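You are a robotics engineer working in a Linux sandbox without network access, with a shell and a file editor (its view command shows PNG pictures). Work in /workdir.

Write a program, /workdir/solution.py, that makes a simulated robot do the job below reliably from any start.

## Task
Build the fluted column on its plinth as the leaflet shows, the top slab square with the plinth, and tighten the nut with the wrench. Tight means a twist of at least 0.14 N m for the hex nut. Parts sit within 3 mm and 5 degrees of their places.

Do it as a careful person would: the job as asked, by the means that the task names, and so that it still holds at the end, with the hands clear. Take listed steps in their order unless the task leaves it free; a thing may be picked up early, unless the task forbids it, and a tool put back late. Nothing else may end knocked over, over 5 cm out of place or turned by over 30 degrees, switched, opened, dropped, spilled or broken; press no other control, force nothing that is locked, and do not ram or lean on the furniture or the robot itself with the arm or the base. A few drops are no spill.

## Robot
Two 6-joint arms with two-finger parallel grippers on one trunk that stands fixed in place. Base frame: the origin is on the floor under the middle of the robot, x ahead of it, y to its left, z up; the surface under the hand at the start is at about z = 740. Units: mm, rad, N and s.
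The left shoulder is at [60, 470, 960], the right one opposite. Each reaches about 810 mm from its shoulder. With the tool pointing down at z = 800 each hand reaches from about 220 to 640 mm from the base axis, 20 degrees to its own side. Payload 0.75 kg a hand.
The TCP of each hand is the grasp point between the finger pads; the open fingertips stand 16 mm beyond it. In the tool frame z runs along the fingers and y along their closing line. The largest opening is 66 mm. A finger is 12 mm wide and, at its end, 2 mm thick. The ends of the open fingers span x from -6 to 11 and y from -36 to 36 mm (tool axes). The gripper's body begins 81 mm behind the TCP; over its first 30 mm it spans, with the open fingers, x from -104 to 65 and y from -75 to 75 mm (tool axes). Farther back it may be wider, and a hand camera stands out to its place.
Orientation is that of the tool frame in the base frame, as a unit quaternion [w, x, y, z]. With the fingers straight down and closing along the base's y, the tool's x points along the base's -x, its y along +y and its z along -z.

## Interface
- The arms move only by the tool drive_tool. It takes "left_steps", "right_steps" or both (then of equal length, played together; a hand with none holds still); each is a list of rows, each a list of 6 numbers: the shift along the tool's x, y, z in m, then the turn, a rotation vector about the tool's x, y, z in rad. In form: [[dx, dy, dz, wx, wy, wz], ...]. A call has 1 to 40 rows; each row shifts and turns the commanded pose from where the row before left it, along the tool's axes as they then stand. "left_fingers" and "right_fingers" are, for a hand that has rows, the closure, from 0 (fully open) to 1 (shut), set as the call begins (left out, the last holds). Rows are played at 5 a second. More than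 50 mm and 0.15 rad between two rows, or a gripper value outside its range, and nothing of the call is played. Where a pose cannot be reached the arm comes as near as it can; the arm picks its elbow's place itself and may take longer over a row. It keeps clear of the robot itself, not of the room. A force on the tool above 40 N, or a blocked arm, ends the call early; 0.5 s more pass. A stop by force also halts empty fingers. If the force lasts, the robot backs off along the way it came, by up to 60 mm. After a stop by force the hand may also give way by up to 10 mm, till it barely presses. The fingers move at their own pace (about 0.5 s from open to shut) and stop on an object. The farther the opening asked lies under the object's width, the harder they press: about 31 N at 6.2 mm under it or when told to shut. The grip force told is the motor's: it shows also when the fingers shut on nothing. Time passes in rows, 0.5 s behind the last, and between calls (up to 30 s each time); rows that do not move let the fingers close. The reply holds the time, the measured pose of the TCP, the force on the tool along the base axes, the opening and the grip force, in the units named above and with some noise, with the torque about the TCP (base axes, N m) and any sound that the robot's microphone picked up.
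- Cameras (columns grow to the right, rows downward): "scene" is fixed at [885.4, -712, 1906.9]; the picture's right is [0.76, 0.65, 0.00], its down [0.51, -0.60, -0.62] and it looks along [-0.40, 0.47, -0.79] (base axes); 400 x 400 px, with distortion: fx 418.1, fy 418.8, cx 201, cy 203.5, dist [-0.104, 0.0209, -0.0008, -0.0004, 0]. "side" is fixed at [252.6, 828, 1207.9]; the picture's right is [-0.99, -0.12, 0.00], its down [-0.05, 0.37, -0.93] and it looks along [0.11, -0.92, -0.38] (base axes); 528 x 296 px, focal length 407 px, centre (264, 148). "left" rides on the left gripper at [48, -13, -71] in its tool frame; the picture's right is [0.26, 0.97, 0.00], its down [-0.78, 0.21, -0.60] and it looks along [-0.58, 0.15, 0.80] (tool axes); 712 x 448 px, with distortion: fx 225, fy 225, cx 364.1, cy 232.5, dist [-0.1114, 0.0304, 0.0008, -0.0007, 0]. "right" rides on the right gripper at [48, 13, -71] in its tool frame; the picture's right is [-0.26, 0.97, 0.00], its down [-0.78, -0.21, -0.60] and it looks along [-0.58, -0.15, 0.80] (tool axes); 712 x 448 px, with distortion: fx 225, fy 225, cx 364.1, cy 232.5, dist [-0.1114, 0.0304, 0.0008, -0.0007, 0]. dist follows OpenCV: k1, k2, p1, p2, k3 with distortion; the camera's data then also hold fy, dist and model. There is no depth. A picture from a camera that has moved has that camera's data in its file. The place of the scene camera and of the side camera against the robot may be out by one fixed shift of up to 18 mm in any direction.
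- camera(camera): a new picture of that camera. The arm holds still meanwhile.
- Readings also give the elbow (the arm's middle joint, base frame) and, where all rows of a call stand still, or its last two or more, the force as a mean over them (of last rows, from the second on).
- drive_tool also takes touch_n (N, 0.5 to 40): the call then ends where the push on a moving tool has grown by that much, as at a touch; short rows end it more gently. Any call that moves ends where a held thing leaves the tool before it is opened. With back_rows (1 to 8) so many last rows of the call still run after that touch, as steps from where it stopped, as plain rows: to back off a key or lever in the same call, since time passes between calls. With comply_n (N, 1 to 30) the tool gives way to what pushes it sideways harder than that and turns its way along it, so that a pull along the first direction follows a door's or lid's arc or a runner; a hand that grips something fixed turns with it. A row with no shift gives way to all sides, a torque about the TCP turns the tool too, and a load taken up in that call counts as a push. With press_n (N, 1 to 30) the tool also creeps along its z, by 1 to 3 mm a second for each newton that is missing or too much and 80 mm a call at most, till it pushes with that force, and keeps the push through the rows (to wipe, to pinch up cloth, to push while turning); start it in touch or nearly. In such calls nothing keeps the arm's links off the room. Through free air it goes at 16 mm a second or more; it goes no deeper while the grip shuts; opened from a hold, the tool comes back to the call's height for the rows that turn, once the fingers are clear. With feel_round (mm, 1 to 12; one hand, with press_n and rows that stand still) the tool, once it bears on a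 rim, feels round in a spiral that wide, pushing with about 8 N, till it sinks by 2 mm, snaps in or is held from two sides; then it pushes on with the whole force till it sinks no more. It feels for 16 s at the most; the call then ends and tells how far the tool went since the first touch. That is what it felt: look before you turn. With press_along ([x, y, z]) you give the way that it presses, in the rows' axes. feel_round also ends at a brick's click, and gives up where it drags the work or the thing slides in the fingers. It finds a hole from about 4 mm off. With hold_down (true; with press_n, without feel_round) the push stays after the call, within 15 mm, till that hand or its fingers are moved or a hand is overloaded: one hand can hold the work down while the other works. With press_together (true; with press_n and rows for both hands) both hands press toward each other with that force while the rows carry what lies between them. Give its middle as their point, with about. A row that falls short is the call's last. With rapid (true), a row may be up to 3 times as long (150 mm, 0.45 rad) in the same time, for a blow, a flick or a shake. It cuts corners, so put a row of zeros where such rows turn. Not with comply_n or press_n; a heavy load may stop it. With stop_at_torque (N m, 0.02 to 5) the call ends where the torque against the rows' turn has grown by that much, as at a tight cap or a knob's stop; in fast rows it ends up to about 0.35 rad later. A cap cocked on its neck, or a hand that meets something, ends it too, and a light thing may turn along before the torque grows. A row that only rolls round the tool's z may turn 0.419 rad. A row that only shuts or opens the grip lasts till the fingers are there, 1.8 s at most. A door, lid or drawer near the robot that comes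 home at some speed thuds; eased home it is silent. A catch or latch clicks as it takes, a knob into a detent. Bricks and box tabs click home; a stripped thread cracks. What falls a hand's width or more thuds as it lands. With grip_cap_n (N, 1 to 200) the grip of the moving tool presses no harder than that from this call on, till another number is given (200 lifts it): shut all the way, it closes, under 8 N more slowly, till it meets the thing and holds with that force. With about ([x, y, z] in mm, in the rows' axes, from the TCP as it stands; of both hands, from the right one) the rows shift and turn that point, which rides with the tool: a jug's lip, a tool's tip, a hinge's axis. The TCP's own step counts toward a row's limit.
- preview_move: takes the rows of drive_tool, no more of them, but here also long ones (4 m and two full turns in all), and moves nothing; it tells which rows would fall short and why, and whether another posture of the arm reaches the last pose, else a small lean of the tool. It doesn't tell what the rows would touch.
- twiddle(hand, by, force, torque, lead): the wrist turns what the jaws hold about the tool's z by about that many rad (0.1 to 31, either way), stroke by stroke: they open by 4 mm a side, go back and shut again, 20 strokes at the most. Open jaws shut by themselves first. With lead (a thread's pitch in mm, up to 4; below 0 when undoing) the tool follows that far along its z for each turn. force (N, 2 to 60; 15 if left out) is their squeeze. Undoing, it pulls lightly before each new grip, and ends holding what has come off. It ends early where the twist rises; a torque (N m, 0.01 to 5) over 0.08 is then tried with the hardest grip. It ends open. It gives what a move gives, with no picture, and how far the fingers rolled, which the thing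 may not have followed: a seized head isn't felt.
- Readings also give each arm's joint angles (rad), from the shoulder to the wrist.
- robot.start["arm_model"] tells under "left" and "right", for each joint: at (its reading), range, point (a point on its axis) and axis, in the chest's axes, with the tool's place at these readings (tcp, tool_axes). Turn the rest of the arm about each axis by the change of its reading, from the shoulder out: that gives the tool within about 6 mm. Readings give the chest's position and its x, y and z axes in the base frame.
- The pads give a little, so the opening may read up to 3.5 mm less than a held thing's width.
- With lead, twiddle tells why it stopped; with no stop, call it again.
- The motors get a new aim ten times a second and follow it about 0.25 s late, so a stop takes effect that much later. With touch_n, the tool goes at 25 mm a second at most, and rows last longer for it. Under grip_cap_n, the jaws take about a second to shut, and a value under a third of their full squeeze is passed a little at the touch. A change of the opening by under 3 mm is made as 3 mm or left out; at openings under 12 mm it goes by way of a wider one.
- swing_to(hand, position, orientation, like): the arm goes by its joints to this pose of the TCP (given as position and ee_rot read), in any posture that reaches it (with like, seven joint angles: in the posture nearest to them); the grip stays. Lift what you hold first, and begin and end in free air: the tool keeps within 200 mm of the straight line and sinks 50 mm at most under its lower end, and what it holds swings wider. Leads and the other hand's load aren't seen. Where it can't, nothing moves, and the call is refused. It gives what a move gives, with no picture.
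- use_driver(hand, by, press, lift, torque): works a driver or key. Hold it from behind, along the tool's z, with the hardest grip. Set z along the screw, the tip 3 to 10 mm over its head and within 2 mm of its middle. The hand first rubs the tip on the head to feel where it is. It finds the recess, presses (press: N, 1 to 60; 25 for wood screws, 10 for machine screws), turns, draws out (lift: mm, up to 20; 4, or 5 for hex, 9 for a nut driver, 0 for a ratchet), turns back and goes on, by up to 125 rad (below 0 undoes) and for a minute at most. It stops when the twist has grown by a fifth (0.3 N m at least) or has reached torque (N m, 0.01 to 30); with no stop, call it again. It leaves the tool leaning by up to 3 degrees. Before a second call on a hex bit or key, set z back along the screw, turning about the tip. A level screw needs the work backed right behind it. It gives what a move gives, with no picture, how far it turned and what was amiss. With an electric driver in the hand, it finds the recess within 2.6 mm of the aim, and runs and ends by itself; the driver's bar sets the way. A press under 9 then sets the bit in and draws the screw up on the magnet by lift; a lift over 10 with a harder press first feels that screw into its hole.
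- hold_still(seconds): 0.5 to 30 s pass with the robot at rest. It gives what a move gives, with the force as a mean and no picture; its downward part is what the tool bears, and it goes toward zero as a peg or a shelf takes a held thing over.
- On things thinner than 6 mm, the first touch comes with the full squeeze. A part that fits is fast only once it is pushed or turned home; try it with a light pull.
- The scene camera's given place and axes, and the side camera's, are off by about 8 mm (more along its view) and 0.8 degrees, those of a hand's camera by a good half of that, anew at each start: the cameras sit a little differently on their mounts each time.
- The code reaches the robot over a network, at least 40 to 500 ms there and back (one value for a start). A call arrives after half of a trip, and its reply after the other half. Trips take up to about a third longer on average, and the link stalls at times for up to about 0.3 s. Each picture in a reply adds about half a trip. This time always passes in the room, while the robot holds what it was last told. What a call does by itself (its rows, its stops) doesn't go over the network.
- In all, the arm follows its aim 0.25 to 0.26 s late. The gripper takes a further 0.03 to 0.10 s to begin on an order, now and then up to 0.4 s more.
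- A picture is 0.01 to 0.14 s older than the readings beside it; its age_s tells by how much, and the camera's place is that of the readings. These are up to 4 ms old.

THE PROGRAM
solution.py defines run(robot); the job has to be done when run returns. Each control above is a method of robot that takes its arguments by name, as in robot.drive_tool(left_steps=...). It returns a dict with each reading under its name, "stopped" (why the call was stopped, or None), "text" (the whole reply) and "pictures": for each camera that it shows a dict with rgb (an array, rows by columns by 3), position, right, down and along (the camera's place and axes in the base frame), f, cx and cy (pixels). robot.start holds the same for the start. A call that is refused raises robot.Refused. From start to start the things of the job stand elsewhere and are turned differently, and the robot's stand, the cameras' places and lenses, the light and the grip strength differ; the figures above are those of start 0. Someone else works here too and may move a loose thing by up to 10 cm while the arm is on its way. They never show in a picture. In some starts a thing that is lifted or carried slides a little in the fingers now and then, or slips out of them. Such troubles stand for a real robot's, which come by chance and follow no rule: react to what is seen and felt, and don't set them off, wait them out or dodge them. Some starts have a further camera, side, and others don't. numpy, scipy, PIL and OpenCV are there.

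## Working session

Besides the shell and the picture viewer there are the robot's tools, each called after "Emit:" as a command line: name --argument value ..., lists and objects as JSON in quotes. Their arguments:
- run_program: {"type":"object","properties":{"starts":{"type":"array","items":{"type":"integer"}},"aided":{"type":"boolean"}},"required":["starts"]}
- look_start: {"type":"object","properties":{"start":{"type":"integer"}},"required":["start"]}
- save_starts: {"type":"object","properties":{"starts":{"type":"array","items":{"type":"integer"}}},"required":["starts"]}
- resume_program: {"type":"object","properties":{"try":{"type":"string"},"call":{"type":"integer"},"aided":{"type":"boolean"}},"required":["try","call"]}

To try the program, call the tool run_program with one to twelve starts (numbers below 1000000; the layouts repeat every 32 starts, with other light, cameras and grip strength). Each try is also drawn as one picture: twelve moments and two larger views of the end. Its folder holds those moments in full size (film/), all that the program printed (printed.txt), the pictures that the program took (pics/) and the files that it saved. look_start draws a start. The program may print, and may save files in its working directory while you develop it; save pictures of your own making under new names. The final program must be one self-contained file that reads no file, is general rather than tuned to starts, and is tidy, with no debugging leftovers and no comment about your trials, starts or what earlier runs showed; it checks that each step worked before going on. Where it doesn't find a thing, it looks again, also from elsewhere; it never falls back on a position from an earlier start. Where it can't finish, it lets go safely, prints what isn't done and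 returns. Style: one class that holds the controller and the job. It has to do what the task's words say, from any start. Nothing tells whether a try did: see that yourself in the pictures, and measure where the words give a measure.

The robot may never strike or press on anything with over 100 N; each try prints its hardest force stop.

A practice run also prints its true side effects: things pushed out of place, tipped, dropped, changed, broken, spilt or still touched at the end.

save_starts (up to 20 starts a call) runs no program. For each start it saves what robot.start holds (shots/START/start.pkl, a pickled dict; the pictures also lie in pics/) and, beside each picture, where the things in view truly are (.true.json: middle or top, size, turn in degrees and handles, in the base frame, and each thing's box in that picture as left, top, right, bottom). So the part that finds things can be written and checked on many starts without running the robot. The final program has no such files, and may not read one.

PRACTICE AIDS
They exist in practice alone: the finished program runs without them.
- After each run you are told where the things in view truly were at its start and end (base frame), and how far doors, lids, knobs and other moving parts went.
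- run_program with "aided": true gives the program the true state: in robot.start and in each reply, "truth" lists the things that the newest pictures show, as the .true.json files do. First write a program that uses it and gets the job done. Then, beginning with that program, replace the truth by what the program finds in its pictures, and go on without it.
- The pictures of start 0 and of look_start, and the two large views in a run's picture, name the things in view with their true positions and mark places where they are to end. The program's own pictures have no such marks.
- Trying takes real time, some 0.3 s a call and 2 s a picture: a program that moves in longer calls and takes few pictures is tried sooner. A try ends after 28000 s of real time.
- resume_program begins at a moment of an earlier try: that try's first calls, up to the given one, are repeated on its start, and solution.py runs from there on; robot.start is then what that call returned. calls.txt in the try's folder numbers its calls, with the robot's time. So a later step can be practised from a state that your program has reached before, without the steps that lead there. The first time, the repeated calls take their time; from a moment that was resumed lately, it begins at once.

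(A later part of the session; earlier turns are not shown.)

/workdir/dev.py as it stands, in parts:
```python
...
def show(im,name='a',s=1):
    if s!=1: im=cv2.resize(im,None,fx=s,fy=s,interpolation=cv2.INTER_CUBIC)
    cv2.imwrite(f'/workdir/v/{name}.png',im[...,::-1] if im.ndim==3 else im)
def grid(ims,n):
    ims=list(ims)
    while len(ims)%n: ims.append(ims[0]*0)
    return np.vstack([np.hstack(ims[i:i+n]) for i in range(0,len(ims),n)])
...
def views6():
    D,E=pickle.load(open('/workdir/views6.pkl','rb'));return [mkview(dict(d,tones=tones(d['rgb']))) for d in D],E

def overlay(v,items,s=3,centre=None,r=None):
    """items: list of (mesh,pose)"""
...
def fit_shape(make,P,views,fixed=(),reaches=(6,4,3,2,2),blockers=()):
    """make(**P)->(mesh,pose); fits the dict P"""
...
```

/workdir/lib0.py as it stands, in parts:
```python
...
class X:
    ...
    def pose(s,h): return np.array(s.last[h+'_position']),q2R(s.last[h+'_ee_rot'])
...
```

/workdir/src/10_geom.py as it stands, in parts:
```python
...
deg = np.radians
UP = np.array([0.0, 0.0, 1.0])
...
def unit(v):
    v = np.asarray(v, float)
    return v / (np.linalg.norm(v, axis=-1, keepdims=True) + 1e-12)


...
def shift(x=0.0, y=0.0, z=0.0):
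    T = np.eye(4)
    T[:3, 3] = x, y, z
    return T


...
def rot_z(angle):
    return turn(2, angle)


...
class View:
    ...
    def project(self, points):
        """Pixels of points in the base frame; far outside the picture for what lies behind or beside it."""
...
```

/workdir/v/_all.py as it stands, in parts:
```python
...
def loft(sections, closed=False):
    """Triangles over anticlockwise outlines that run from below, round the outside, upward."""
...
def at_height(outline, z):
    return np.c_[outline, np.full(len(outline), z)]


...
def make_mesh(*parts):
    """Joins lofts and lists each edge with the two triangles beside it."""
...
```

```bash
cd /workdir && sed -n 95,200p src/20_plan.py; sed -n 1,110p src/25_mesh.py
```

```text
        def grow(tree, target, stride):
            parent = int(np.argmin([np.abs(q - target) @ JOINT_LEVERS for q, _ in tree]))
            q = tree[parent][0]
            step = q + (target - q) * min(1.0, stride / (np.abs(target - q) @ JOINT_LEVERS + 1e-6))
            if not self.line_is_free(q, step, margin):
                return False
            tree.append((step, parent))
            return True

        for attempt in range(500):
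            tree, other = trees[attempt % 2], trees[1 - attempt % 2]
            if grow(tree, rng.uniform(low, high), rng.choice([80, 250, 600])) and grow(other, tree[-1][0], 1e6):
                halves = []
                for branch in trees:
                    node, half = len(branch) - 1, []
                    while node is not None:
                        half.append(branch[node][0])
                        node = branch[node][1]
                    halves.append(half)
                return self.shorten(halves[0][::-1] + halves[1][1:], rng, margin)
        return None

    def shorten(self, path, rng, margin):
        for _ in range(25):
            k = 0
            while k < len(path) - 2:
                if self.line_is_free(path[k], path[k + 2], margin):
                    del path[k + 1]
                else:
                    k += 1
            if len(path) == 2:
                break
            k = rng.integers(1, len(path) - 1)
            share = rng.uniform(0.2, 0.8)
            moved = path[k] + (path[k - 1] * share + path[k + 1] * (1 - share) - path[k]) * rng.uniform(0.1, 0.6, 6)
            if self.line_is_free(path[k - 1], moved, margin) and self.line_is_free(moved, path[k + 1], margin):
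                path[k] = moved
        return path


JOINT_LEVERS = np.array([600.0, 550, 400, 220, 250, 110])
MOST_FOLDED = 3.3


def workable(q, margin=0.06):
    """Whether the arm can stand so: within its ranges, not stretched out, not folded up, the wrist not straight."""
    return (q is not None and (q > JOINT_LOW + margin).all() and (q < JOINT_HIGH - margin).all()
            and q[2] > 0.42 and q[2] - q[1] < MOST_FOLDED - 0.1 and abs(q[4]) > 0.15)


def follow(hand, poses, near=None):
    """Joint angles along these poses without a jump of the wrist; None if the arm cannot follow."""
    path = []
    for T in poses:
        q = inverse(hand, T, near)
        if not workable(q) or (path and np.abs(q - near).max() > 0.7):
            return None
        path.append(q)
        near = q


def straight(A, B, step=10.0):
    length, angle = gap(A, B)
    return [between(A, B, share) for share in np.linspace(0, 1, int(max(length / step, angle / 0.1)) + 2)]


# ---------------------------------------------------------------- shapes, and fitting them to pictures

def loft(sections, closed=False):
    """Triangles over anticlockwise outlines that run from below, round the outside, upward."""
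    sections = np.array(sections, float)
    count, n = sections.shape[:2]
    k = np.arange(n)
    triangles = []
    for a in range(count if closed else count - 1):
        low, high = a * n, (a + 1) % count * n
        triangles += [np.c_[low + k, low + (k + 1) % n, high + (k + 1) % n], np.c_[low + k, high + (k + 1) % n, high + k]]
    if not closed:
        fan = np.c_[np.zeros(n - 2, int), k[1:-1], k[2:]]
        triangles += [fan[:, ::-1], fan + (count - 1) * n]
    return sections.reshape(-1, 3), np.vstack(triangles)


def at_height(outline, z):
    return np.c_[outline, np.full(len(outline), z)]


def circle(radius, count=48, phase=0.0):
    angles = np.arange(count) * 2 * np.pi / count + phase
    return radius * np.c_[np.cos(angles), np.sin(angles)]


def block(x0, x1, y0, y1, z0, z1):
    return loft([at_height([(x0, y0), (x1, y0), (x1, y1), (x0, y1)], z) for z in (z0, z1)])


def turned(profile, closed=True, count=48, phase=0.0):
    return loft([at_height(circle(r, count, phase), z) for r, z in profile], closed)


def pierced(corners, radius, height, per_side):
    """A plate with these corners and a round hole in its middle."""
    corners = np.array(corners, float)
    rim = np.vstack([np.linspace(a, b, per_side, endpoint=False) for a, b in zip(corners, np.roll(corners, -1, 0))])
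    hole = circle(radius, len(rim), np.arctan2(*rim[per_side // 2, ::-1]) - np.pi / len(corners))
    return loft([at_height(hole, 0), at_height(rim, 0), at_height(rim, height), at_height(hole, height)], closed=True)


def make_mesh(*parts):
    """Joins lofts and lists each edge with the two triangles beside it."""
    starts = np.cumsum([0] + [len(points) for points, _ in parts])
    points = np.vstack([points for points, _ in parts])
    triangles = np.vstack([part[1] + start for part, start in zip(parts, starts)])
    a, b, c = points[triangles].transpose(1, 0, 2)
    normals = unit(np.cross(b - a, c - a))
    ends = np.sort(triangles[:, [0, 1, 1, 2, 2, 0]].reshape(-1, 2), axis=1)
    order = np.lexsort(ends.T)
    sides = (order // 3).reshape(-1, 2)
    return Record(points=points, triangles=triangles, normals=normals, edges=ends[order[::2]], sides=sides,
                  sharp=(normals[sides[:, 0]] * normals[sides[:, 1]]).sum(1) < np.cos(deg(38)),
                  middle=(points.min(0) + points.max(0)) / 2, radius=np.linalg.norm(np.ptp(points, axis=0)) / 2)


def hidden_by(mesh, pose, eye, points, slack=1.2):
    """Which points (base frame) the mesh at this pose hides from the eye."""
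    back = inv(pose)
    eye, rays = apply(back, eye), apply(back, points) - apply(back, eye)
    lengths = np.linalg.norm(rays, axis=1)
    near = np.linalg.norm(np.cross(rays, mesh.middle - eye), axis=1) < mesh.radius * lengths
    hidden = np.zeros(len(points), bool)
    if near.any():
        a, b, c = (mesh.points[mesh.triangles] - eye).transpose(1, 0, 2)
        facing = (a * mesh.normals).sum(1) < 0
        a, b, c, normals, rays = a[facing], b[facing], c[facing], mesh.normals[facing], rays[near]
        through = (rays @ np.cross(a, b).T <= 0) & (rays @ np.cross(b, c).T <= 0) & (rays @ np.cross(c, a).T <= 0)
        before = (rays @ normals.T) * (1 - slack / lengths[near])[:, None] < (a * normals).sum(1)
        hidden[near] = (through & before).any(1)
    return hidden


def visible_edges(view, mesh, pose, spacing=4.0, blockers=()):
    """Points (the mesh's axes) about spacing pixels apart on the outline and the creases that the view shows."""
    eye = apply(inv(pose), view.pose[:3, 3])
    start, stop = mesh.points[mesh.edges[:, 0]], mesh.points[mesh.edges[:, 1]]
    facing = np.einsum("nkj,nj->nk", mesh.normals[mesh.sides], unit(eye - start))
    outline = (facing[:, 0] > 0) != (facing[:, 1] > 0)
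    chosen = np.nonzero(outline | (mesh.sharp & (facing.min(1) > 0.08)))[0]
    pixels = view.project(apply(pose, mesh.points))
    lengths = np.minimum(np.linalg.norm(np.diff(pixels[mesh.edges[chosen]], axis=1)[:, 0], axis=1), 900) / spacing
    ends = np.cumsum(lengths)
    marks = np.arange(0.5, ends[-1] if len(ends) else 0)
    index = np.searchsorted(ends, marks)
    edge, share = chosen[index], 1 - (ends[index] - marks) / lengths[index]
    points = start[edge] + (stop - start)[edge] * share[:, None]
    world = apply(pose, points)
    pixels = view.project(world)
    keep = view.inside(pixels, 4)
    keep[keep] = view.clear[tuple(pixels[keep].round().astype(int).T[::-1])]
    for other, place in [(mesh, pose)] + list(blockers):
        keep[keep] = ~hidden_by(other, place, view.pose[:3, 3], world[keep])
    edge, share, points, world, pixels = edge[keep], share[keep], points[keep], world[keep], pixels[keep]
    along = unit(view.project(world + 0.5 * unit(stop - start)[edge] @ pose[:3, :3].T) - pixels)
    across = along[:, ::-1] * [1, -1]
    outward = view.project(world + 0.5 * mesh.normals[mesh.sides[edge]].sum(1) @ pose[:3, :3].T) - pixels
    across *= np.where((across * outward).sum(1) < 0, -1, 1)[:, None]
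    return Record(points=points, pixels=pixels, across=across, outline=outline[edge], edge=edge, share=share)


def sample(image, pixels):
    flat = np.ascontiguousarray(pixels.reshape(-1, 2), np.float32)
    padded = np.resize(flat, (-(-len(flat) // 512), 512, 2)) if len(flat) else np.zeros((1, 1, 2), np.float32)
    values = cv2.remap(image, padded, None, cv2.INTER_LINEAR, borderMode=cv2.BORDER_REPLICATE)
    return values.reshape(-1, *image.shape[2:])[:len(flat)].reshape(pixels.shape[:-1] + image.shape[2:])
```

```bash
cd /workdir && cat dev.py t7.py x7.py build.py wd.py devlog.py; cat shots/0/*.true.json 2>/dev/null | head -5; ls shots/0 shots/0/pics
```

```text
import os
os.environ['OPENBLAS_NUM_THREADS']='1'
import glob,pickle,sys,time,json
import build;open('/workdir/v/_all.py','w').write(build.source());exec(compile(build.source(),'/workdir/v/_all.py','exec'))
np.set_printoptions(precision=2,suppress=True,linewidth=170)
def oldviews(run):
    V=[]
    for tag,o,a in pickle.load(open(run+'/log.pkl','rb')):
        if tag!='pic': last=o
        elif a in SIDE: b=ColumnBuilder.__new__(ColumnBuilder);b.reply=last;V.append(View(a,o['pictures'][a],b.read_joints(a),last[a+'_width'],np.zeros(12)))
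    for h in SIDE:
        mx=np.percentile(np.array([v.rgb.max(2) for v in V if v.hand==h]),85,axis=0)
        m=cv2.erode((mx>80).astype(np.uint8),np.ones((9,9),np.uint8))>0
        for v in V:
            if v.hand==h: v.clear=m
    return V
def setcal(V,E):
    for v in V: v.tool,v.pose=v.calibrated(E[v.hand])
def show(im,name='a',s=1):
    if s!=1: im=cv2.resize(im,None,fx=s,fy=s,interpolation=cv2.INTER_CUBIC)
    cv2.imwrite(f'/workdir/v/{name}.png',im[...,::-1] if im.ndim==3 else im)
def grid(ims,n):
    ims=list(ims)
    while len(ims)%n: ims.append(ims[0]*0)
    return np.vstack([np.hstack(ims[i:i+n]) for i in range(0,len(ims),n)])
def mkview(d):
    v=View.__new__(View);v.__dict__.update(d);return v
def views6():
    D,E=pickle.load(open('/workdir/views6.pkl','rb'));return [mkview(dict(d,tones=tones(d['rgb']))) for d in D],E

def overlay(v,items,s=3,centre=None,r=None):
    """items: list of (mesh,pose)"""
    im=cv2.resize(v.rgb,None,fx=s,fy=s,interpolation=cv2.INTER_CUBIC)
    for m,T in items:
        e=visible_edges(v,m,T,2.5)
        for u in v.project(apply(T,e.points)): cv2.circle(im,tuple(((u+.5)*s-.5).round().astype(int)),1,(0,0,255),-1)
    if centre is None: return im
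    u=np.clip(v.project(np.array(centre,float)),r,[712-r,448-r]).astype(int)
    return im[(u[1]-r)*s:(u[1]+r)*s,(u[0]-r)*s:(u[0]+r)*s]
def fit_shape(make,P,views,fixed=(),reaches=(6,4,3,2,2),blockers=()):
    """make(**P)->(mesh,pose); fits the dict P"""
    P=dict(P);keys=[k for k in P if k not in fixed];P0=dict(P)
    for reach in reaches:
        m,T=make(**P);var=[make(**dict(P,**{k:P[k]+0.05})) for k in keys];A=[];pl=[];we=[]
        for v in views:
            e=visible_edges(v,m,T,3,blockers)
            if not len(e.points): continue
            pt=lambda m,T:v.project(apply(T,m.points[m.edges[e.edge,0]]*(1-e.share[:,None])+m.points[m.edges[e.edge,1]]*e.share[:,None]))
            A.append(np.array([((pt(*x)-e.pixels)*e.across).sum(1)/0.05 for x in var]).T);a,b=edge_candidates(v,e,reach);pl.append(a);we.append(b)
        A=np.vstack(A);pl=np.vstack(pl);we=np.vstack(we);st=np.zeros(len(keys));d0=np.array([P[k]-P0[k] for k in keys])
        for w in np.geomspace(reach*.55,0.7,7):
            mi,c,sc=nearest_edges(pl,we,A@st,w);Wt=A.T*c/(2*w*w+1);N=Wt@A+np.eye(len(keys))/4;st+=np.linalg.solve(N,Wt@mi-(d0+st)/4)
        for k,x in zip(keys,st): P[k]+=x
    sd=np.sqrt(np.diag(np.linalg.inv(N)))
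    print('score %.2f'%sc.mean(),' '.join('%s=%.2f(%.1f)'%(k,P[k],s) for k,s in zip(keys,sd)));return P
from dev import *
V,E=views6();tg=lambda *t:[v for v in V if v.tag in t]
def plinth(x,y,z,yaw,a,h,rs,hs,ap,hb,ap2,hb2,rr,rt,ht,H,s0,s1,sl,sh):
    k=1/np.cos(np.pi/8)
    parts=[block(-a,a,-a,a,0,h),turned([(rs,h),(rs,hs)],False),turned([(ap*k,hs),(ap*k,hb),(ap2*k,hb2)],False,8,np.pi/8),turned([(rr,hb2),(rr,ht),(rt,ht+.01),(rt,H-1),(rt-1,H)],False,16)]
    for i in range(4):
        p,t=block(s0,s1,-sl,sl,0,sh);parts.append((apply(rot_z(i*np.pi/2),p),t))
    return make_mesh(*parts),shift(x,y,z)@rot_z(deg(yaw))
P=fit_shape(plinth,dict(x=415,y=-10,z=740,yaw=0,a=60,h=24,rs=41,hs=27,ap=28,hb=41,ap2=25,hb2=45,rr=3.5,rt=4,ht=190,H=209.5,s0=60.5,s1=75,sl=50,sh=14),tg('plinth','rod','nut')+V[:9],fixed=('s0',),reaches=(9,6,4,3,2,2))
ims=[overlay(v,[plinth(**P)],2,(415,-10,770 if v.tag=='plinth' else 900),110) for v in tg('plinth')[:3]+tg('rod')[1:2]]
def base(x,y,z,ri,H,ch,rf,ht,ro,hm):
    arc=[(ro-hm*(1-np.cos(a)),hm+hm*np.sin(a)) for a in np.linspace(-np.pi/2,np.pi/2,9)]
    return make_mesh(turned([(ri,0)]+arc+[(rf,2*hm+.01),(rf,H),(ri+ch,H+.001),(ri,H-ch)])),shift(x,y,z)
P=fit_shape(base,dict(x=310,y=-182,z=740,ri=41.5,H=20,ch=1,rf=49,ht=15,ro=57.5,hm=7.5),tg('base','flare','neck')+V[:5],fixed=('ht',))
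ims+=[overlay(v,[base(**P)],2,(310,-182,750),110) for v in tg('base')[:2]]
def flare(x,y,z,ri,H,ro,he,rb):
    return make_mesh(turned([(ri,0),(rb,0),(ro,H-he),(ro,H),(ri,H)])),shift(x,y,z)
P=fit_shape(flare,dict(x=471,y=-191,z=740,ri=36,H=16,ro=55,he=3,rb=43),tg('base','flare','slab','plinth')+V[:5])
ims+=[overlay(v,[flare(**P)],2,(471,-191,750),110) for v in tg('flare')[1:]]
def neck(x,y,z,ri,hm,ro):
    arc=[(ro-hm*(1-np.cos(a)),hm+hm*np.sin(a)) for a in np.linspace(-np.pi/2,np.pi/2,9)]
    return make_mesh(turned([(ri,0)]+arc+[(ri,2*hm)])),shift(x,y,z)
P=fit_shape(neck,dict(x=266,y=-355,z=740,ri=38,hm=5,ro=49),tg('base','neck','slab')+V[:5])
ims+=[overlay(v,[neck(**P)],2,(266,-355,745),110) for v in tg('neck')]
def slab(x,y,z,yaw,a,ri,H): return make_mesh(pierced([(a,-a),(a,a),(-a,a),(-a,-a)],ri,H,12)),shift(x,y,z)@rot_z(deg(yaw))
P=fit_shape(slab,dict(x=460,y=-406,z=740,yaw=33,a=57,ri=36,H=14),tg('flare','neck','slab')+V[:5])
ims+=[overlay(v,[slab(**P)],2,(460,-406,745),110) for v in tg('slab')]
def strap(x,y,z,yaw,a,b,ri,H): return make_mesh(pierced([(a,-b),(a,b),(-a,b),(-a,-b)],ri,H,4)),shift(x,y,z)@rot_z(deg(yaw))
P=fit_shape(strap,dict(x=285,y=40,z=757,yaw=90,a=52,b=14,ri=4.5,H=5),tg('nut','span','plinth'))
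def nut(x,y,z,yaw,a,ri,H): return make_mesh(pierced(circle(a/np.cos(np.pi/6),6,-np.pi/6),ri,H,4)),shift(x,y,z)@rot_z(deg(yaw))
P=fit_shape(nut,dict(x=296,y=-43,z=745,yaw=-85,a=6.5,ri=3.6,H=6.5),tg('nut','span','plinth'))
show(grid(ims,4))
def run(robot):
    b=ColumnBuilder(robot);out=[]
    b.errors={h:np.array(e) for h,e in {'left': [-0.011575028941534306, 0.0013409304742367319, 4.3818260445824764e-05, 0.007847499054381249, 0.02176614634376982, 0.0157584175106617, -4.66236169317606, -3.8806463834037017, 8.949117987535033, 0.007185044353506095, 0.007263707283457112, 0.004999011681266247], 'right': [-0.009636158187765045, -0.002959491792874465, 0.004495169125664168, 0.04444821402905949, -0.019602900571788897, -0.028844148764567132, 1.7467812184623055, -0.18695025469095614, 5.237300352669296, -0.00012039981204952792, -0.0034224452668755183, -0.011088850417156798]}.items()}
    S=[solid(shift(450,0,700),(600,900,45)),solid(shift(-50,0,790),(245,700,50)),solid(shift(415,-10,845),(5,5,105),5),solid(shift(415,-10,765),(78,78,25)),solid(shift(697,-270,873)@rot_z(deg(-7)),(100,210,135)),solid(shift(400,235,755),(130,70,20)),solid(shift(260,40,755),(60,110,12))]
    S+=[solid(shift(*t['centre']),(16,16,82),16) for t in robot.start['truth'] if t['name']=='fluted stave']
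    def room(h):
        P,r=body_points(OTHER[h],b.joints(OTHER[h]),hand_balls(OTHER[h],66))
        return Room(h,hand_balls(h,b.width(h)),S,(P[0],r))
    b.room=room
    def pic(h,tag):
        o=robot.camera(camera=h);v=View(h,o['pictures'][h],b.read_joints(h),b.width(h));v.tool,v.pose=v.calibrated(b.errors[h]);v.tag=tag;v.other=b.tool(OTHER[h]);v.owidth=b.width(OTHER[h]);out.append(v.__dict__)
        print(tag,'tool diff',pose_twist(inv(b.tool(h))@v.tool)*[1,1,1,57,57,57])
    try:
        for h,s in SIDE.items():
            b.slide(h,shift(z=1070-b.tool(h)[2,3])@b.tool(h),25)
            q=inverse(h,shift(300,330*s,1100)@DOWN);t=b.reply['t'];b.anchor(h,q);print('anchor',b.reply['t']-t,np.degrees(b.read_joints(h)-q),[k for k in b.reply if k not in robot.start])
            b.anchor(h,q);print('again',b.reply['t']-t,np.degrees(b.read_joints(h)-q))
        print(robot.preview_move(left_steps=[[0,0,0.05,0,0,0]]));print(robot.preview_move(left_steps=[[0,0,0.05,0,0,0],[0.12,0.1,0.05,0,0,0],[0.12,0.1,0.05,0,0,0]]))
        rng=np.random.default_rng(1)
        def views(h,tag,target,dist,n,tilt=(0,75)):
            got=[];R0=room(h)
            for it in range(1500):
                R=rot_z(rng.uniform(0,6.3))@rot_y(deg(rng.uniform(*tilt)))@rot_z(rng.uniform(-3.14,3.14))@DOWN
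                T=shift(*target)@R@shift(*-(np.array([48,-13*SIDE[h],-71])+dist*unit([-0.3,0.1*SIDE[h],0.96])))
                q=inverse(h,T)
                if workable(q) and abs(q[3])<2 and q[2]<2.4 and R0.clearance(q)[0]>18: got.append((q,T))
            sel=got[:1]
            for _ in range(min(n,len(got))-1): sel.append(max(got,key=lambda a:min(np.linalg.norm(a[1][:3,2]-c[1][:3,2]) for c in sel)))
            sel.sort(key=lambda a:a[0][5])
            for q,T in sel:
                t=b.reply['t'];b.travel(h,q,rest=2);print('travel %.1f'%(b.reply['t']-t),np.degrees(b.joints(h)-q),b.tool(h)[:3,3]-T[:3,3])
                t=b.reply['t'];e=b.settle(h,T);print('  settle %.1f s %.2f'%(b.reply['t']-t,e));pic(h,tag)
        views('left','top',(342,331,885),112,4,(0,90));views('left','stave',(342,331,815),150,3,(45,90));views('left','top2',(394,120,885),112,3,(0,90));views('left','foot',(342,331,755),130,2,(30,90));views('left','span',(235,105,759),150,1,(0,50))
        R0=rot_z(deg(80))@rot_y(deg(-40))@DOWN
        b.travel('left',inverse('left',shift(345,95,1030)@rot_z(deg(-80))@rot_y(deg(-30))@DOWN),rest=2)
        q=inverse('right',shift(380,-140,870)@R0)
        for w,angs in((66,np.linspace(-2.7,2.7,8)),(13,np.linspace(2.3,-2.3,4))):
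            b.fingers('right',w)
            for a in angs:
                q[5]=a;b.travel('right',q,rest=2);pic('left','grip')
        for w in(0,13,25,40,66):
            b.fingers('right',w,3);print(w,b.width('right'));pic('right','fing')
            b.fingers('left',w,3);pic('left','fing')
    except Exception: traceback.print_exc()
    pickle.dump(out,open('views.pkl','wb'))
import glob,sys
def source(): return ''.join(open(f).read() for f in sorted(glob.glob('/workdir/src/[1-9]*.py')))
if __name__=='__main__':
    # build.py final | build.py devmain.py [limit]
    if sys.argv[1]=='final': s=source()
    else: s='WD_LIMIT=%s\n'%(sys.argv[2] if len(sys.argv)>2 else 1500)+"import os\nos.environ['OPENBLAS_NUM_THREADS']='1'\n"+open('wd.py').read()+source()+open('devlog.py').read()+open(sys.argv[1]).read()
    compile(s,'solution.py','exec');open('solution.py','w').write(s);print(len(s.splitlines()),'lines')
import threading as _th, os as _os, sys as _sys, time as _tm, faulthandler as _fh
def _watch(limit=WD_LIMIT):
    _tm.sleep(limit); print('WATCHDOG', flush=True); _fh.dump_traceback(_sys.__stderr__); _os._exit(3)
_th.Thread(target=_watch, daemon=True).start()

import pickle,time,traceback
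np.set_printoptions(precision=2,suppress=True,linewidth=170)
shots/0:
pics
start.pkl

shots/0/pics:
000_left.json
000_left.png
000_left.true.json
000_right.json
000_right.png
000_right.true.json
000_scene.json
000_scene.png
000_scene.true.json
000_side.json
000_side.png
000_side.true.json
```

```bash
cd /workdir && python3 -c "
import json
for t in json.load(open('shots/0/pics/000_scene.true.json')) if isinstance(json.load(open('shots/0/pics/000_scene.true.json')),list) else json.load(open('shots/0/pics/000_scene.true.json')).values(): print(t)
"; cat > t8.py <<'E'
from dev import *
V,E=views6();tg=lambda *t:[v for v in V if v.tag in t]
show(grid([v.rgb for v in tg('top','stave','top2','foot')][:12],3),'a')
E
python3 t8.py
```

```text
0.0
[{'name': 'fluted stave', 'centre': [342.0, 331.0, 821.0], 'size': [13.0, 32.0, 162.0], 'yaw': -73.0, 'tilt': 0, 'foot_top_z': [740.0, 902.0], 'box': [257, 127, 271, 162]}, {'name': 'fluted stave', 'centre': [689.0, 142.0, 821.0], 'size': [13.0, 32.0, 162.0], 'yaw': -128.0, 'tilt': 0, 'foot_top_z': [740.0, 902.0], 'box': [312, 206, 329, 243]}, {'name': 'fluted stave', 'centre': [610.0, 189.0, 821.0], 'size': [13.0, 32.0, 162.0], 'yaw': -12.0, 'tilt': 0, 'foot_top_z': [740.0, 902.0], 'box': [298, 185, 314, 222]}, {'name': 'fluted stave', 'centre': [578.0, 0.0, 821.0], 'size': [13.0, 32.0, 162.0], 'yaw': -69.0, 'tilt': 0, 'foot_top_z': [740.0, 902.0], 'box': [259, 217, 274, 251]}, {'name': 'fluted stave', 'centre': [394.0, 120.0, 821.0], 'size': [13.0, 32.0, 162.0], 'yaw': 58.0, 'tilt': 0, 'foot_top_z': [740.0, 902.0], 'box': [237, 165, 245, 203]}, {'name': 'fluted stave', 'centre': [589.0, 57.0, 821.0], 'size': [13.0, 32.0, 162.0], 'yaw': -12.0, 'tilt': 0, 'foot_top_z': [740.0, 902.0], 'box': [272, 207, 286, 242]}, {'name': 'fluted stave',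 'centre': [524.0, 129.0, 821.0], 'size': [13.0, 32.0, 162.0], 'yaw': 25.0, 'tilt': 0, 'foot_top_z': [740.0, 902.0], 'box': [269, 183, 279, 219]}, {'name': 'fluted stave', 'centre': [222.0, 185.0, 821.0], 'size': [13.0, 32.0, 162.0], 'yaw': -141.0, 'tilt': 0, 'foot_top_z': [740.0, 902.0], 'box': [212, 133, 217, 170]}, {'name': 'base ring', 'centre': [310.0, -182.0, 750.0], 'size': [115.0, 115.0, 20.0], 'yaw': 168.0, 'tilt': 0, 'foot_top_z': [740.0, 760.0], 'box': [148, 225, 183, 255]}, {'name': 'thin neck ring', 'centre': [266.0, -355.0, 745.0], 'size': [98.0, 98.0, 10.0], 'yaw': -161.0, 'tilt': 0, 'foot_top_z': [740.0, 750.0], 'box': [103, 254, 134, 282]}, {'name': 'flared ring', 'centre': [471.0, -191.0, 748.0], 'size': [110.0, 110.0, 16.0], 'yaw': -154.0, 'tilt': 0, 'foot_top_z': [740.0, 756.0], 'box': [184, 253, 218, 284]}, {'name': 'square top slab', 'centre': [460.0, -406.0, 747.0], 'size': [114.0, 114.0, 14.0], 'yaw': 33.0, 'tilt': 0, 'foot_top_z': [740.0, 754.0], 'box': [128, 295, 174, 337]}, {'name': 'steel strap', 'centre': [285.0, 40.0, 759.0], 'size': [104.0, 28.0, 5.0], 'yaw': -90.0, 'tilt': 0, 'foot_top_z': [757.0, 762.0], 'box': [191, 184, 215, 205]}, {'name': 'hex nut', 'centre': [296.0, -43.0, 748.0], 'size': [13.0, 15.0, 6.0], 'yaw': -85.0, 'tilt': 0, 'foot_top_z': [745.0, 751.0]}, {'name': 'spanner', 'centre': [235.0, 40.0, 759.0], 'size': [174.0, 30.0, 9.0], 'yaw': -90.0, 'tilt': 2, 'foot_top_z': [754.0, 764.0], 'handles': [[234.0, 39.0, 759.0]], 'box': [174, 172, 209, 203]}, {'name': 'column plinth', 'centre': [415.0, -10.0, 845.0], 'size': [120.0, 120.0, 210.0], 'yaw': -90.0, 'tilt': 0, 'foot_top_z': [740.0, 949.0], 'box': [198, 184, 248, 246]}]
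```

View /workdir/start0/pics/000_scene.png

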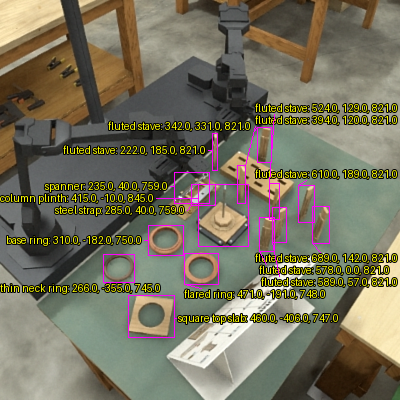

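View /workdir/v/a.png

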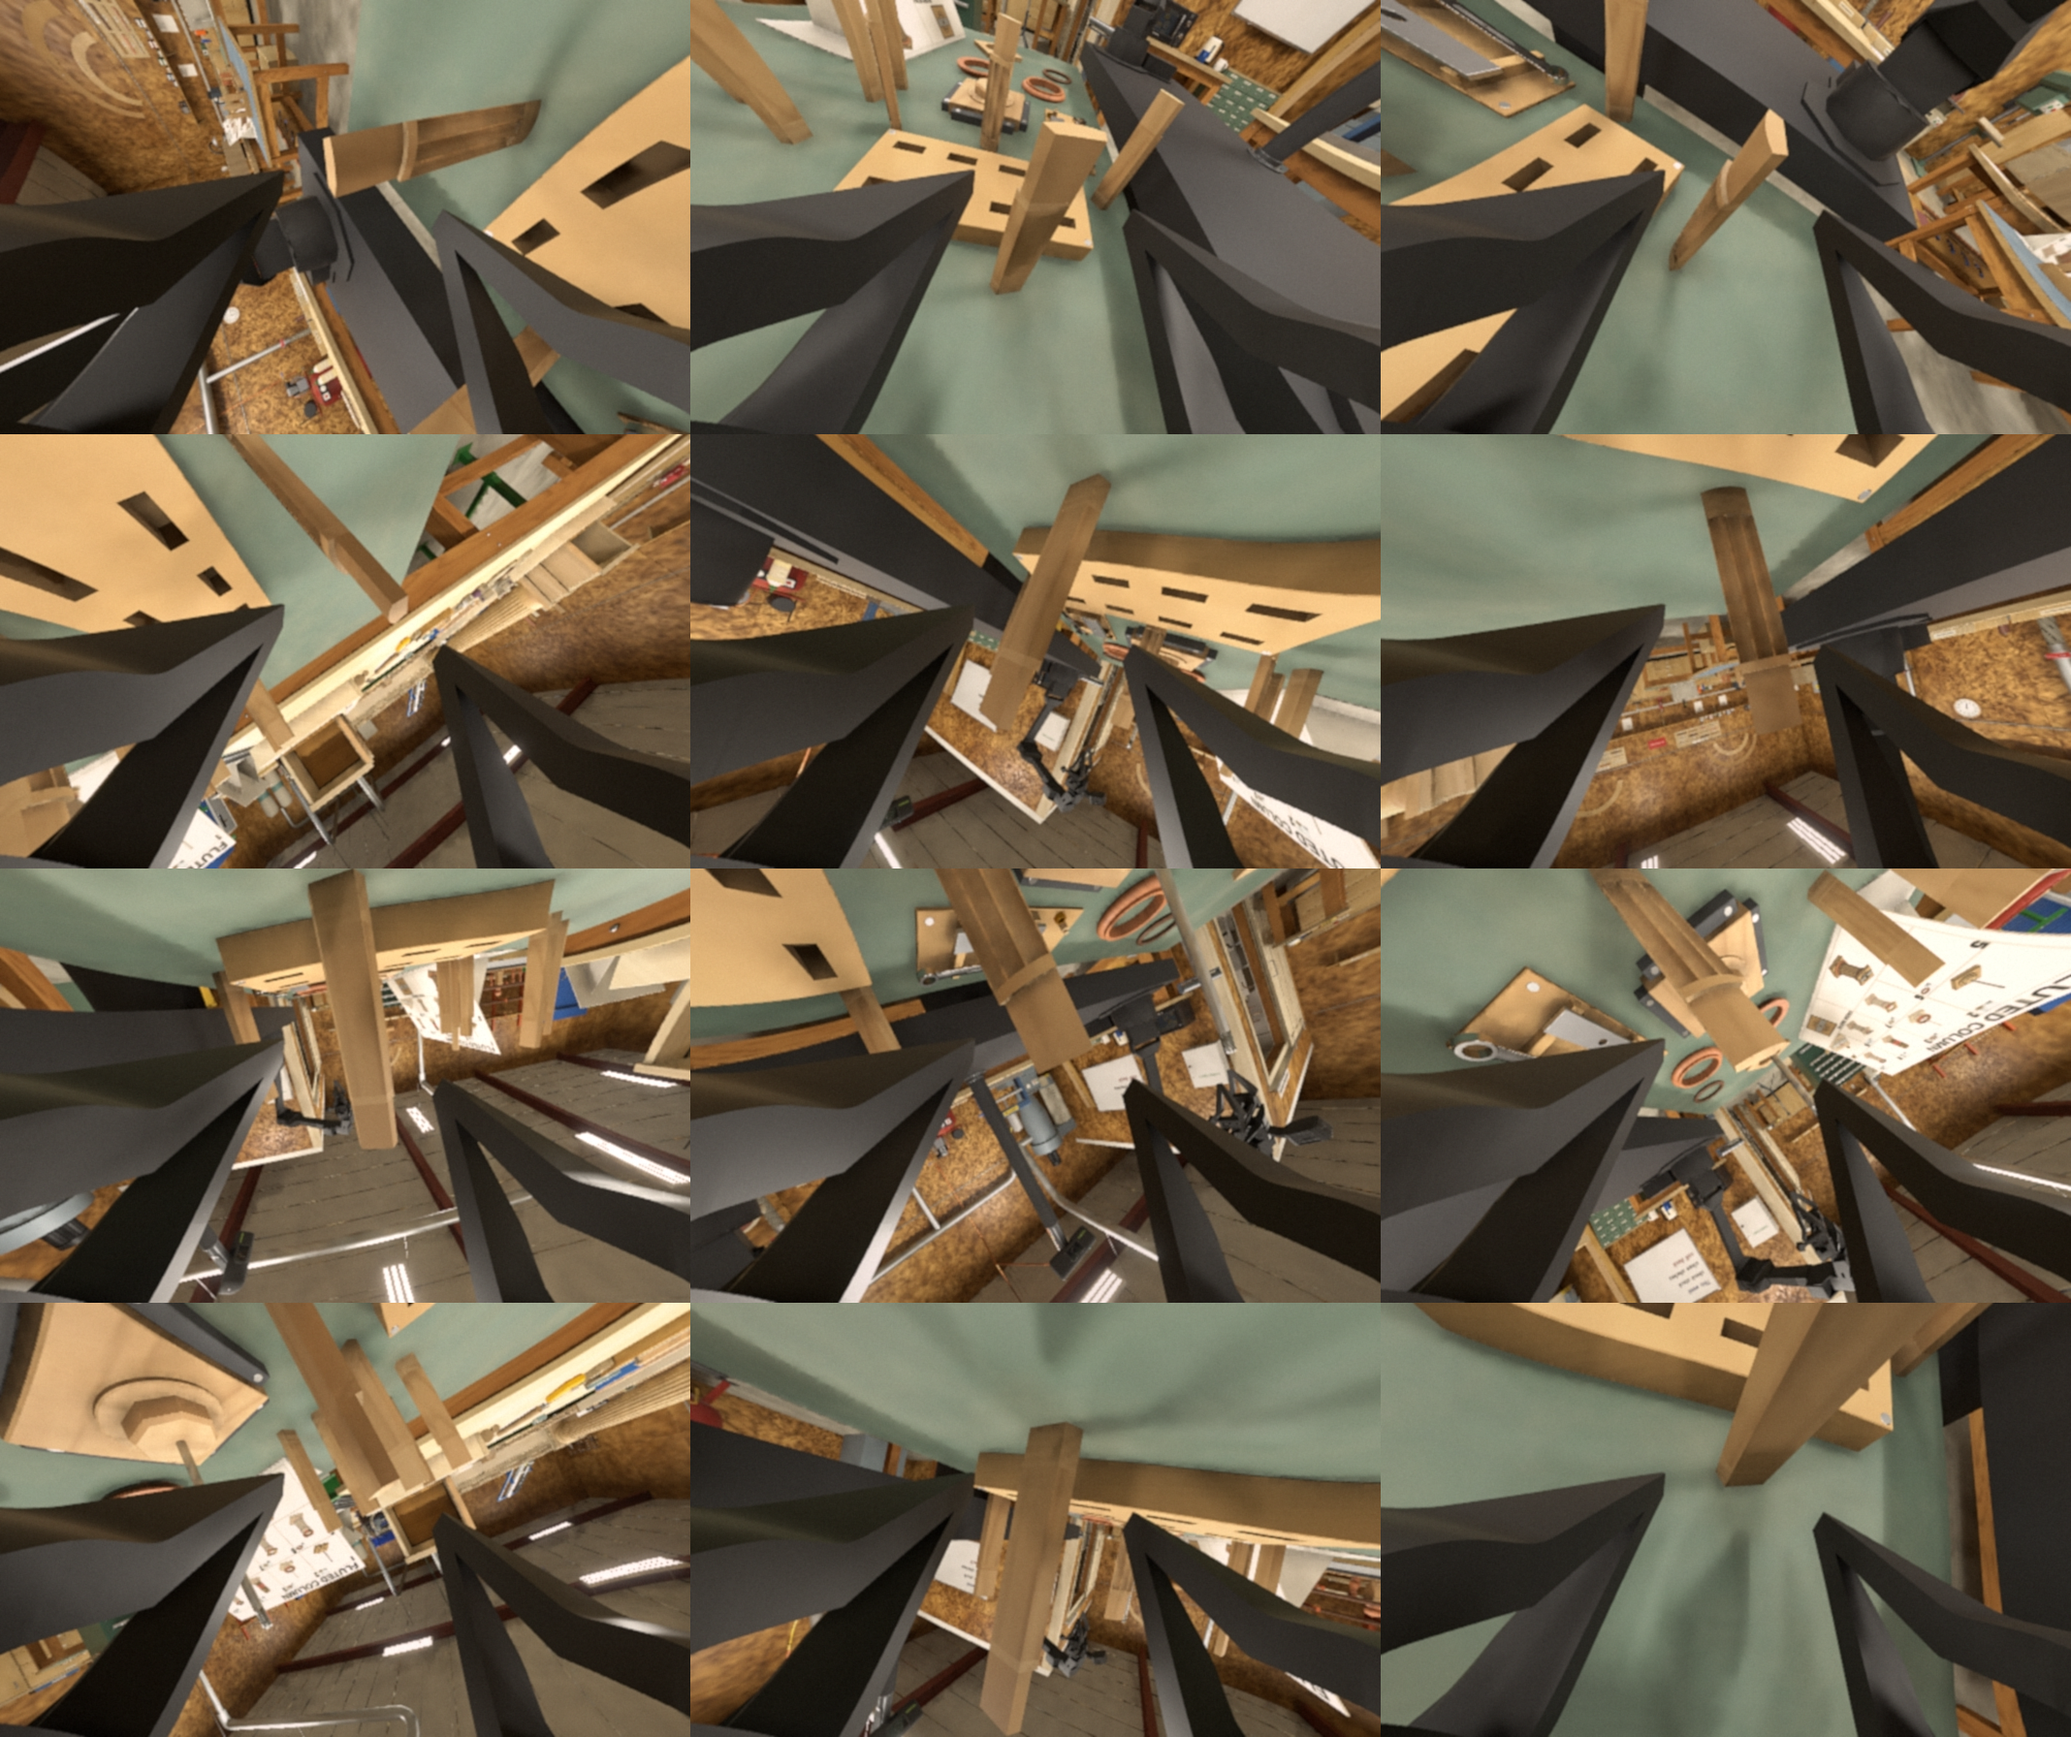

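```bash
cd /workdir && cat > t8.py <<'E'
from dev import *
V,E=views6();tg=lambda *t:[v for v in V if v.tag in t]
vs=tg('top','stave','top2','foot')
def upright(v,c,z0=735,z1=910,w=30,s=5):
    # rectified picture on a vertical plane through c facing the camera
    d=unit(np.r_[v.pose[:2,3]-c,0]);r=np.cross(UP,d)
    X,Z=np.meshgrid(np.arange(-w,w,1/s),np.arange(z1,z0,-1/s))
    P=np.r_[c,0]+X[...,None]*r+Z[...,None]*UP
    u=v.project(P).astype(np.float32)
    im=cv2.remap(v.rgb,u,None,cv2.INTER_CUBIC)
    cv2.putText(im,'%d'%np.degrees(np.arctan2(d[1],d[0])),(5,20),0,0.7,(255,255,255),2)
    return im
ims=[upright(v,np.array([394,120.]) if v.tag=='top2' else np.array([342,331.])) for v in vs]
show(grid(ims,6),'a')
E
python3 t8.py
```

```text
(no output)
```

View /workdir/v/a.png

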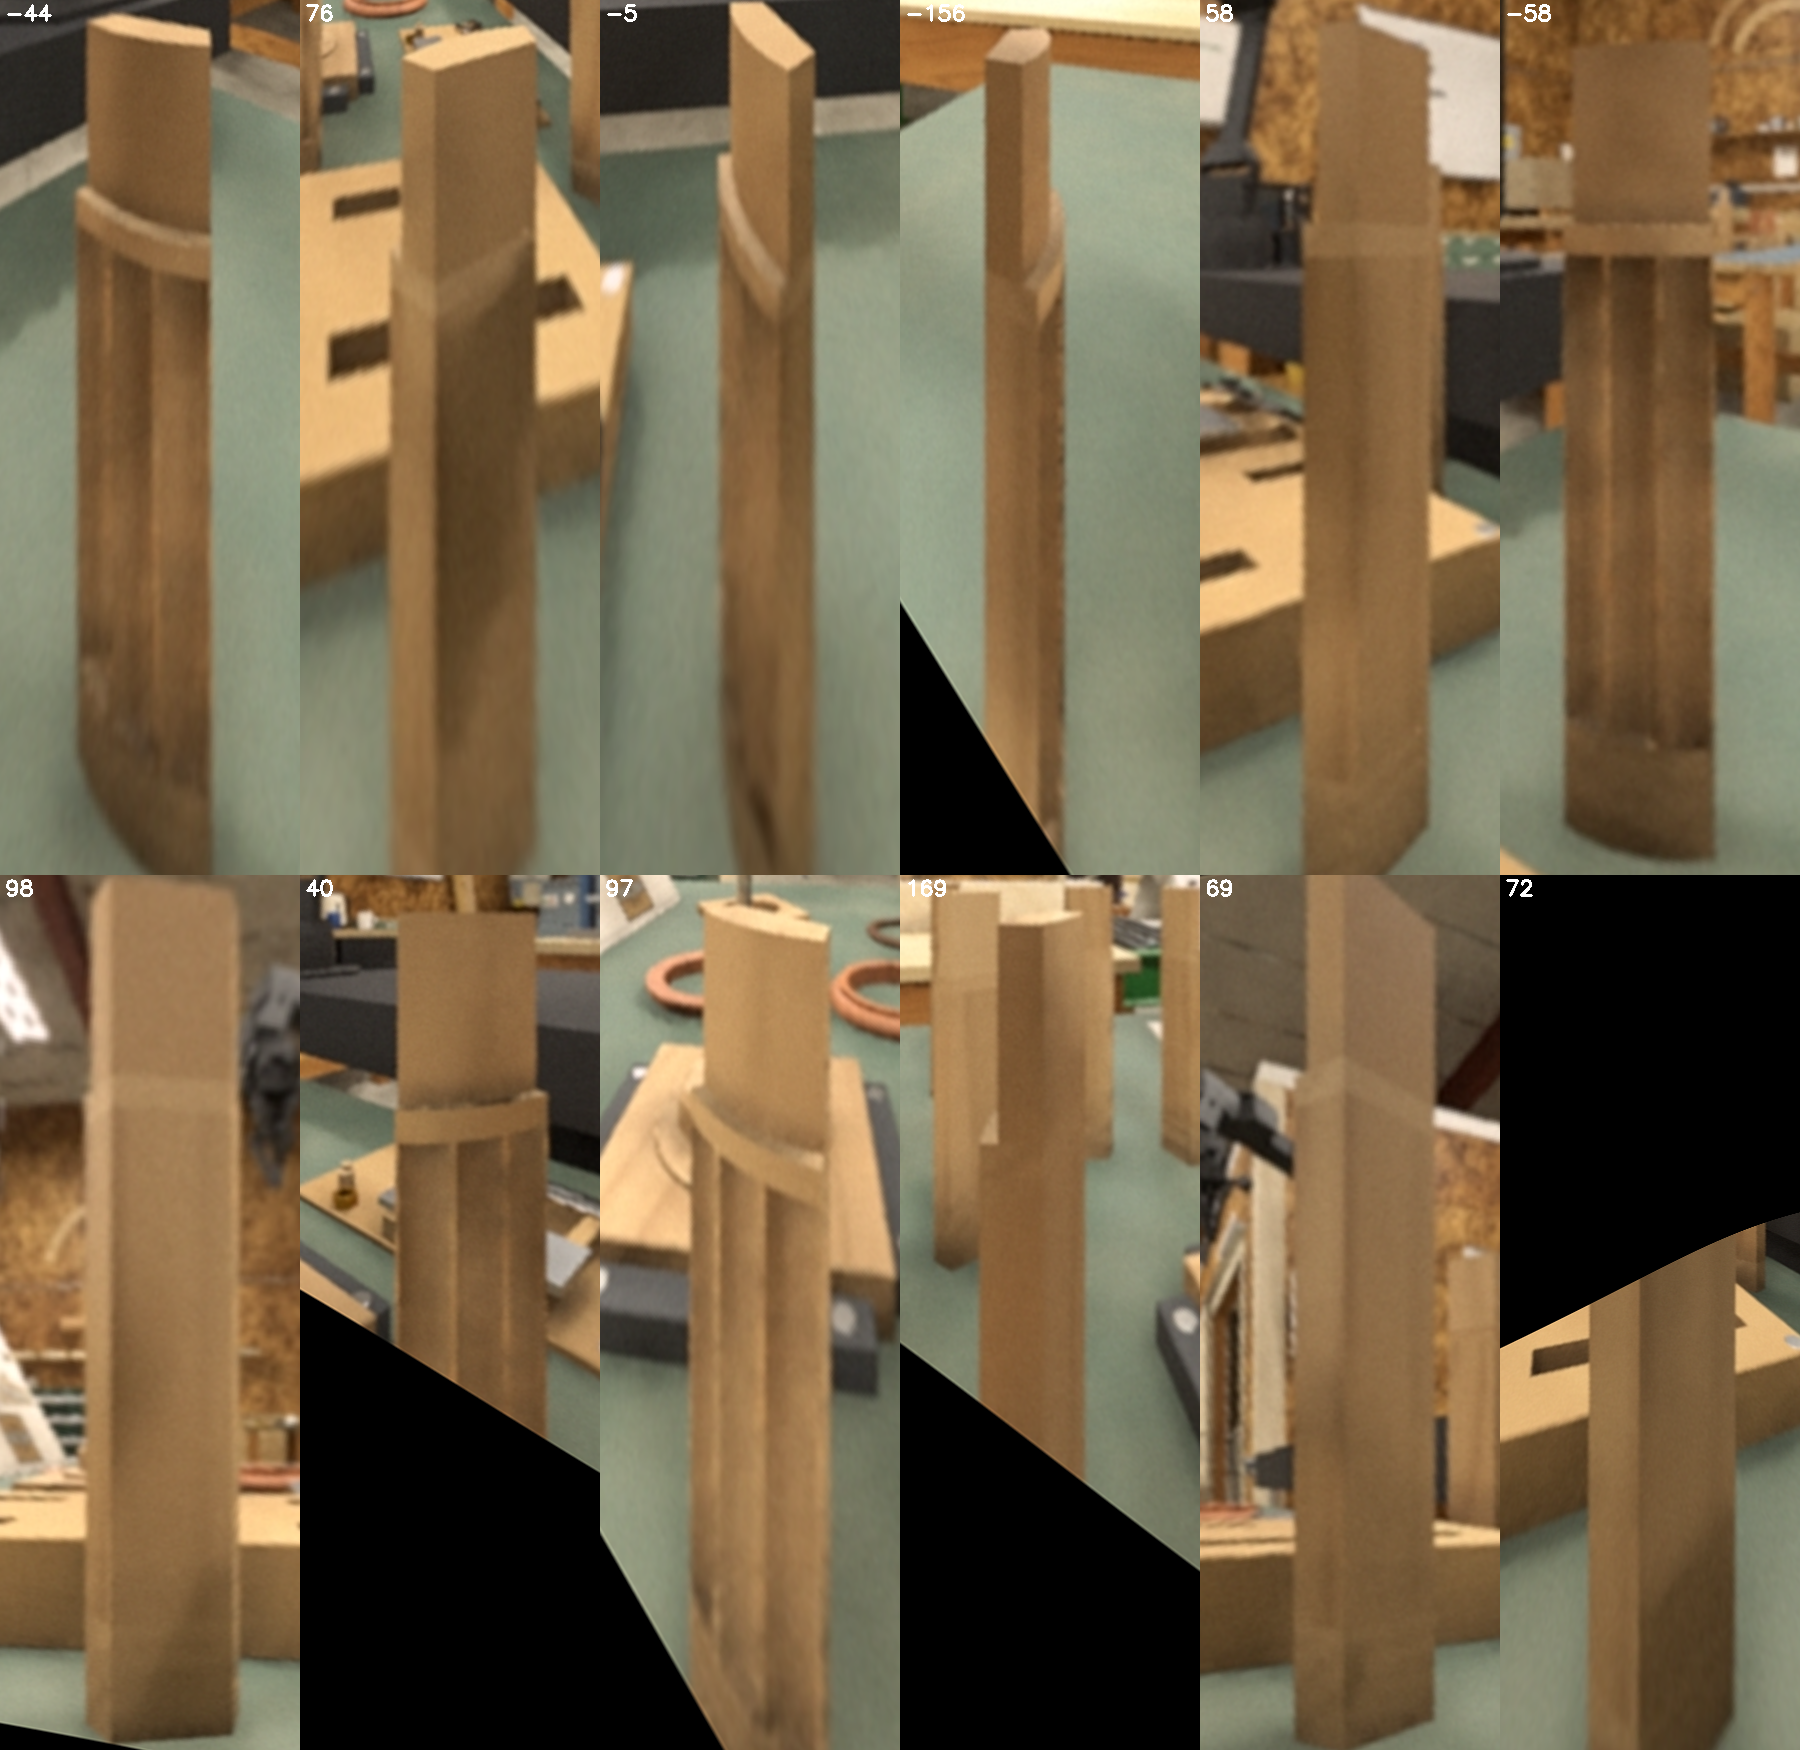

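```bash
cd /workdir && cat > t9.py <<'E'
from dev import *
V,E=views6();tg=lambda *t:[v for v in V if v.tag in t]
def sec(wi,t,R,bev):
    # inner face at x=0, half width wi; outer arc radius R with apex at x=t
    c=t-R; k=np.tan(deg(bev))
    # (x-c)^2+(wi+k x)^2=R^2
    A=1+k*k;B=-2*c+2*wi*k;C=c*c+wi*wi-R*R;x=(-B+np.sqrt(B*B-4*A*C))/2/A;a=np.arctan2(wi+k*x,x-c)
    return np.array([(0,wi),(0,-wi)]+[(c+R*np.cos(b),R*np.sin(b)) for b in np.linspace(-a,a,7)])
def stave(x,y,z,yaw,wi,t,R,bev,t2,hc,H):
    s1=sec(wi,t,R,bev);s2=sec(wi,t2,R-t+t2,bev)
    return make_mesh(loft([at_height(s1,0),at_height(s1,hc)]),loft([at_height(s2,hc),at_height(s2,H)])),shift(x,y,z)@rot_z(deg(yaw))
A=tg('top','stave','foot');B=tg('top2')
P=fit_shape(stave,dict(x=340,y=337,z=740,yaw=-73,wi=11.5,t=13,R=41.5,bev=22.5,t2=10,hc=124,H=162),A,reaches=(8,6,4,3,2,2,2))
P1=fit_shape(stave,P,A,reaches=(2,2,2),fixed=('bev','R'))
P2=fit_shape(stave,dict(P,x=390.5,y=114.5,yaw=58),B,reaches=(8,6,4,3,2,2,2),fixed=('z','bev','R'))
print(sec(P['wi'],P['t'],P['R'],P['bev']))
ims=[overlay(v,[stave(**P)],2,(342,331,860),130) for v in A[:8]]
show(grid(ims,4))
E
python3 t9.py
```

```text
score 0.56 x=336.68(0.0) y=339.29(0.0) z=741.20(0.1) yaw=-73.33(0.1) wi=11.36(0.0) t=12.46(0.1) R=46.00(1.2) bev=24.06(0.3) t2=9.60(0.1) hc=124.15(0.1) H=160.94(0.1)
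score 0.56 x=336.68(0.0) y=339.29(0.0) z=741.21(0.1) yaw=-73.33(0.1) wi=11.36(0.0) t=12.46(0.0) t2=9.60(0.1) hc=124.15(0.1) H=160.92(0.1)
score 0.43 x=388.28(0.1) y=117.97(0.1) yaw=58.32(0.2) wi=11.33(0.1) t=12.55(0.1) t2=9.60(0.1) hc=123.70(0.1) H=160.54(0.1)
[[  0.    11.36]
 [  0.   -11.36]
 [  9.7  -15.69]
 [ 11.22 -10.58]
 [ 12.15  -5.33]
 [ 12.46   0.  ]
 [ 12.15   5.33]
 [ 11.22  10.58]
 [  9.7   15.69]]
```

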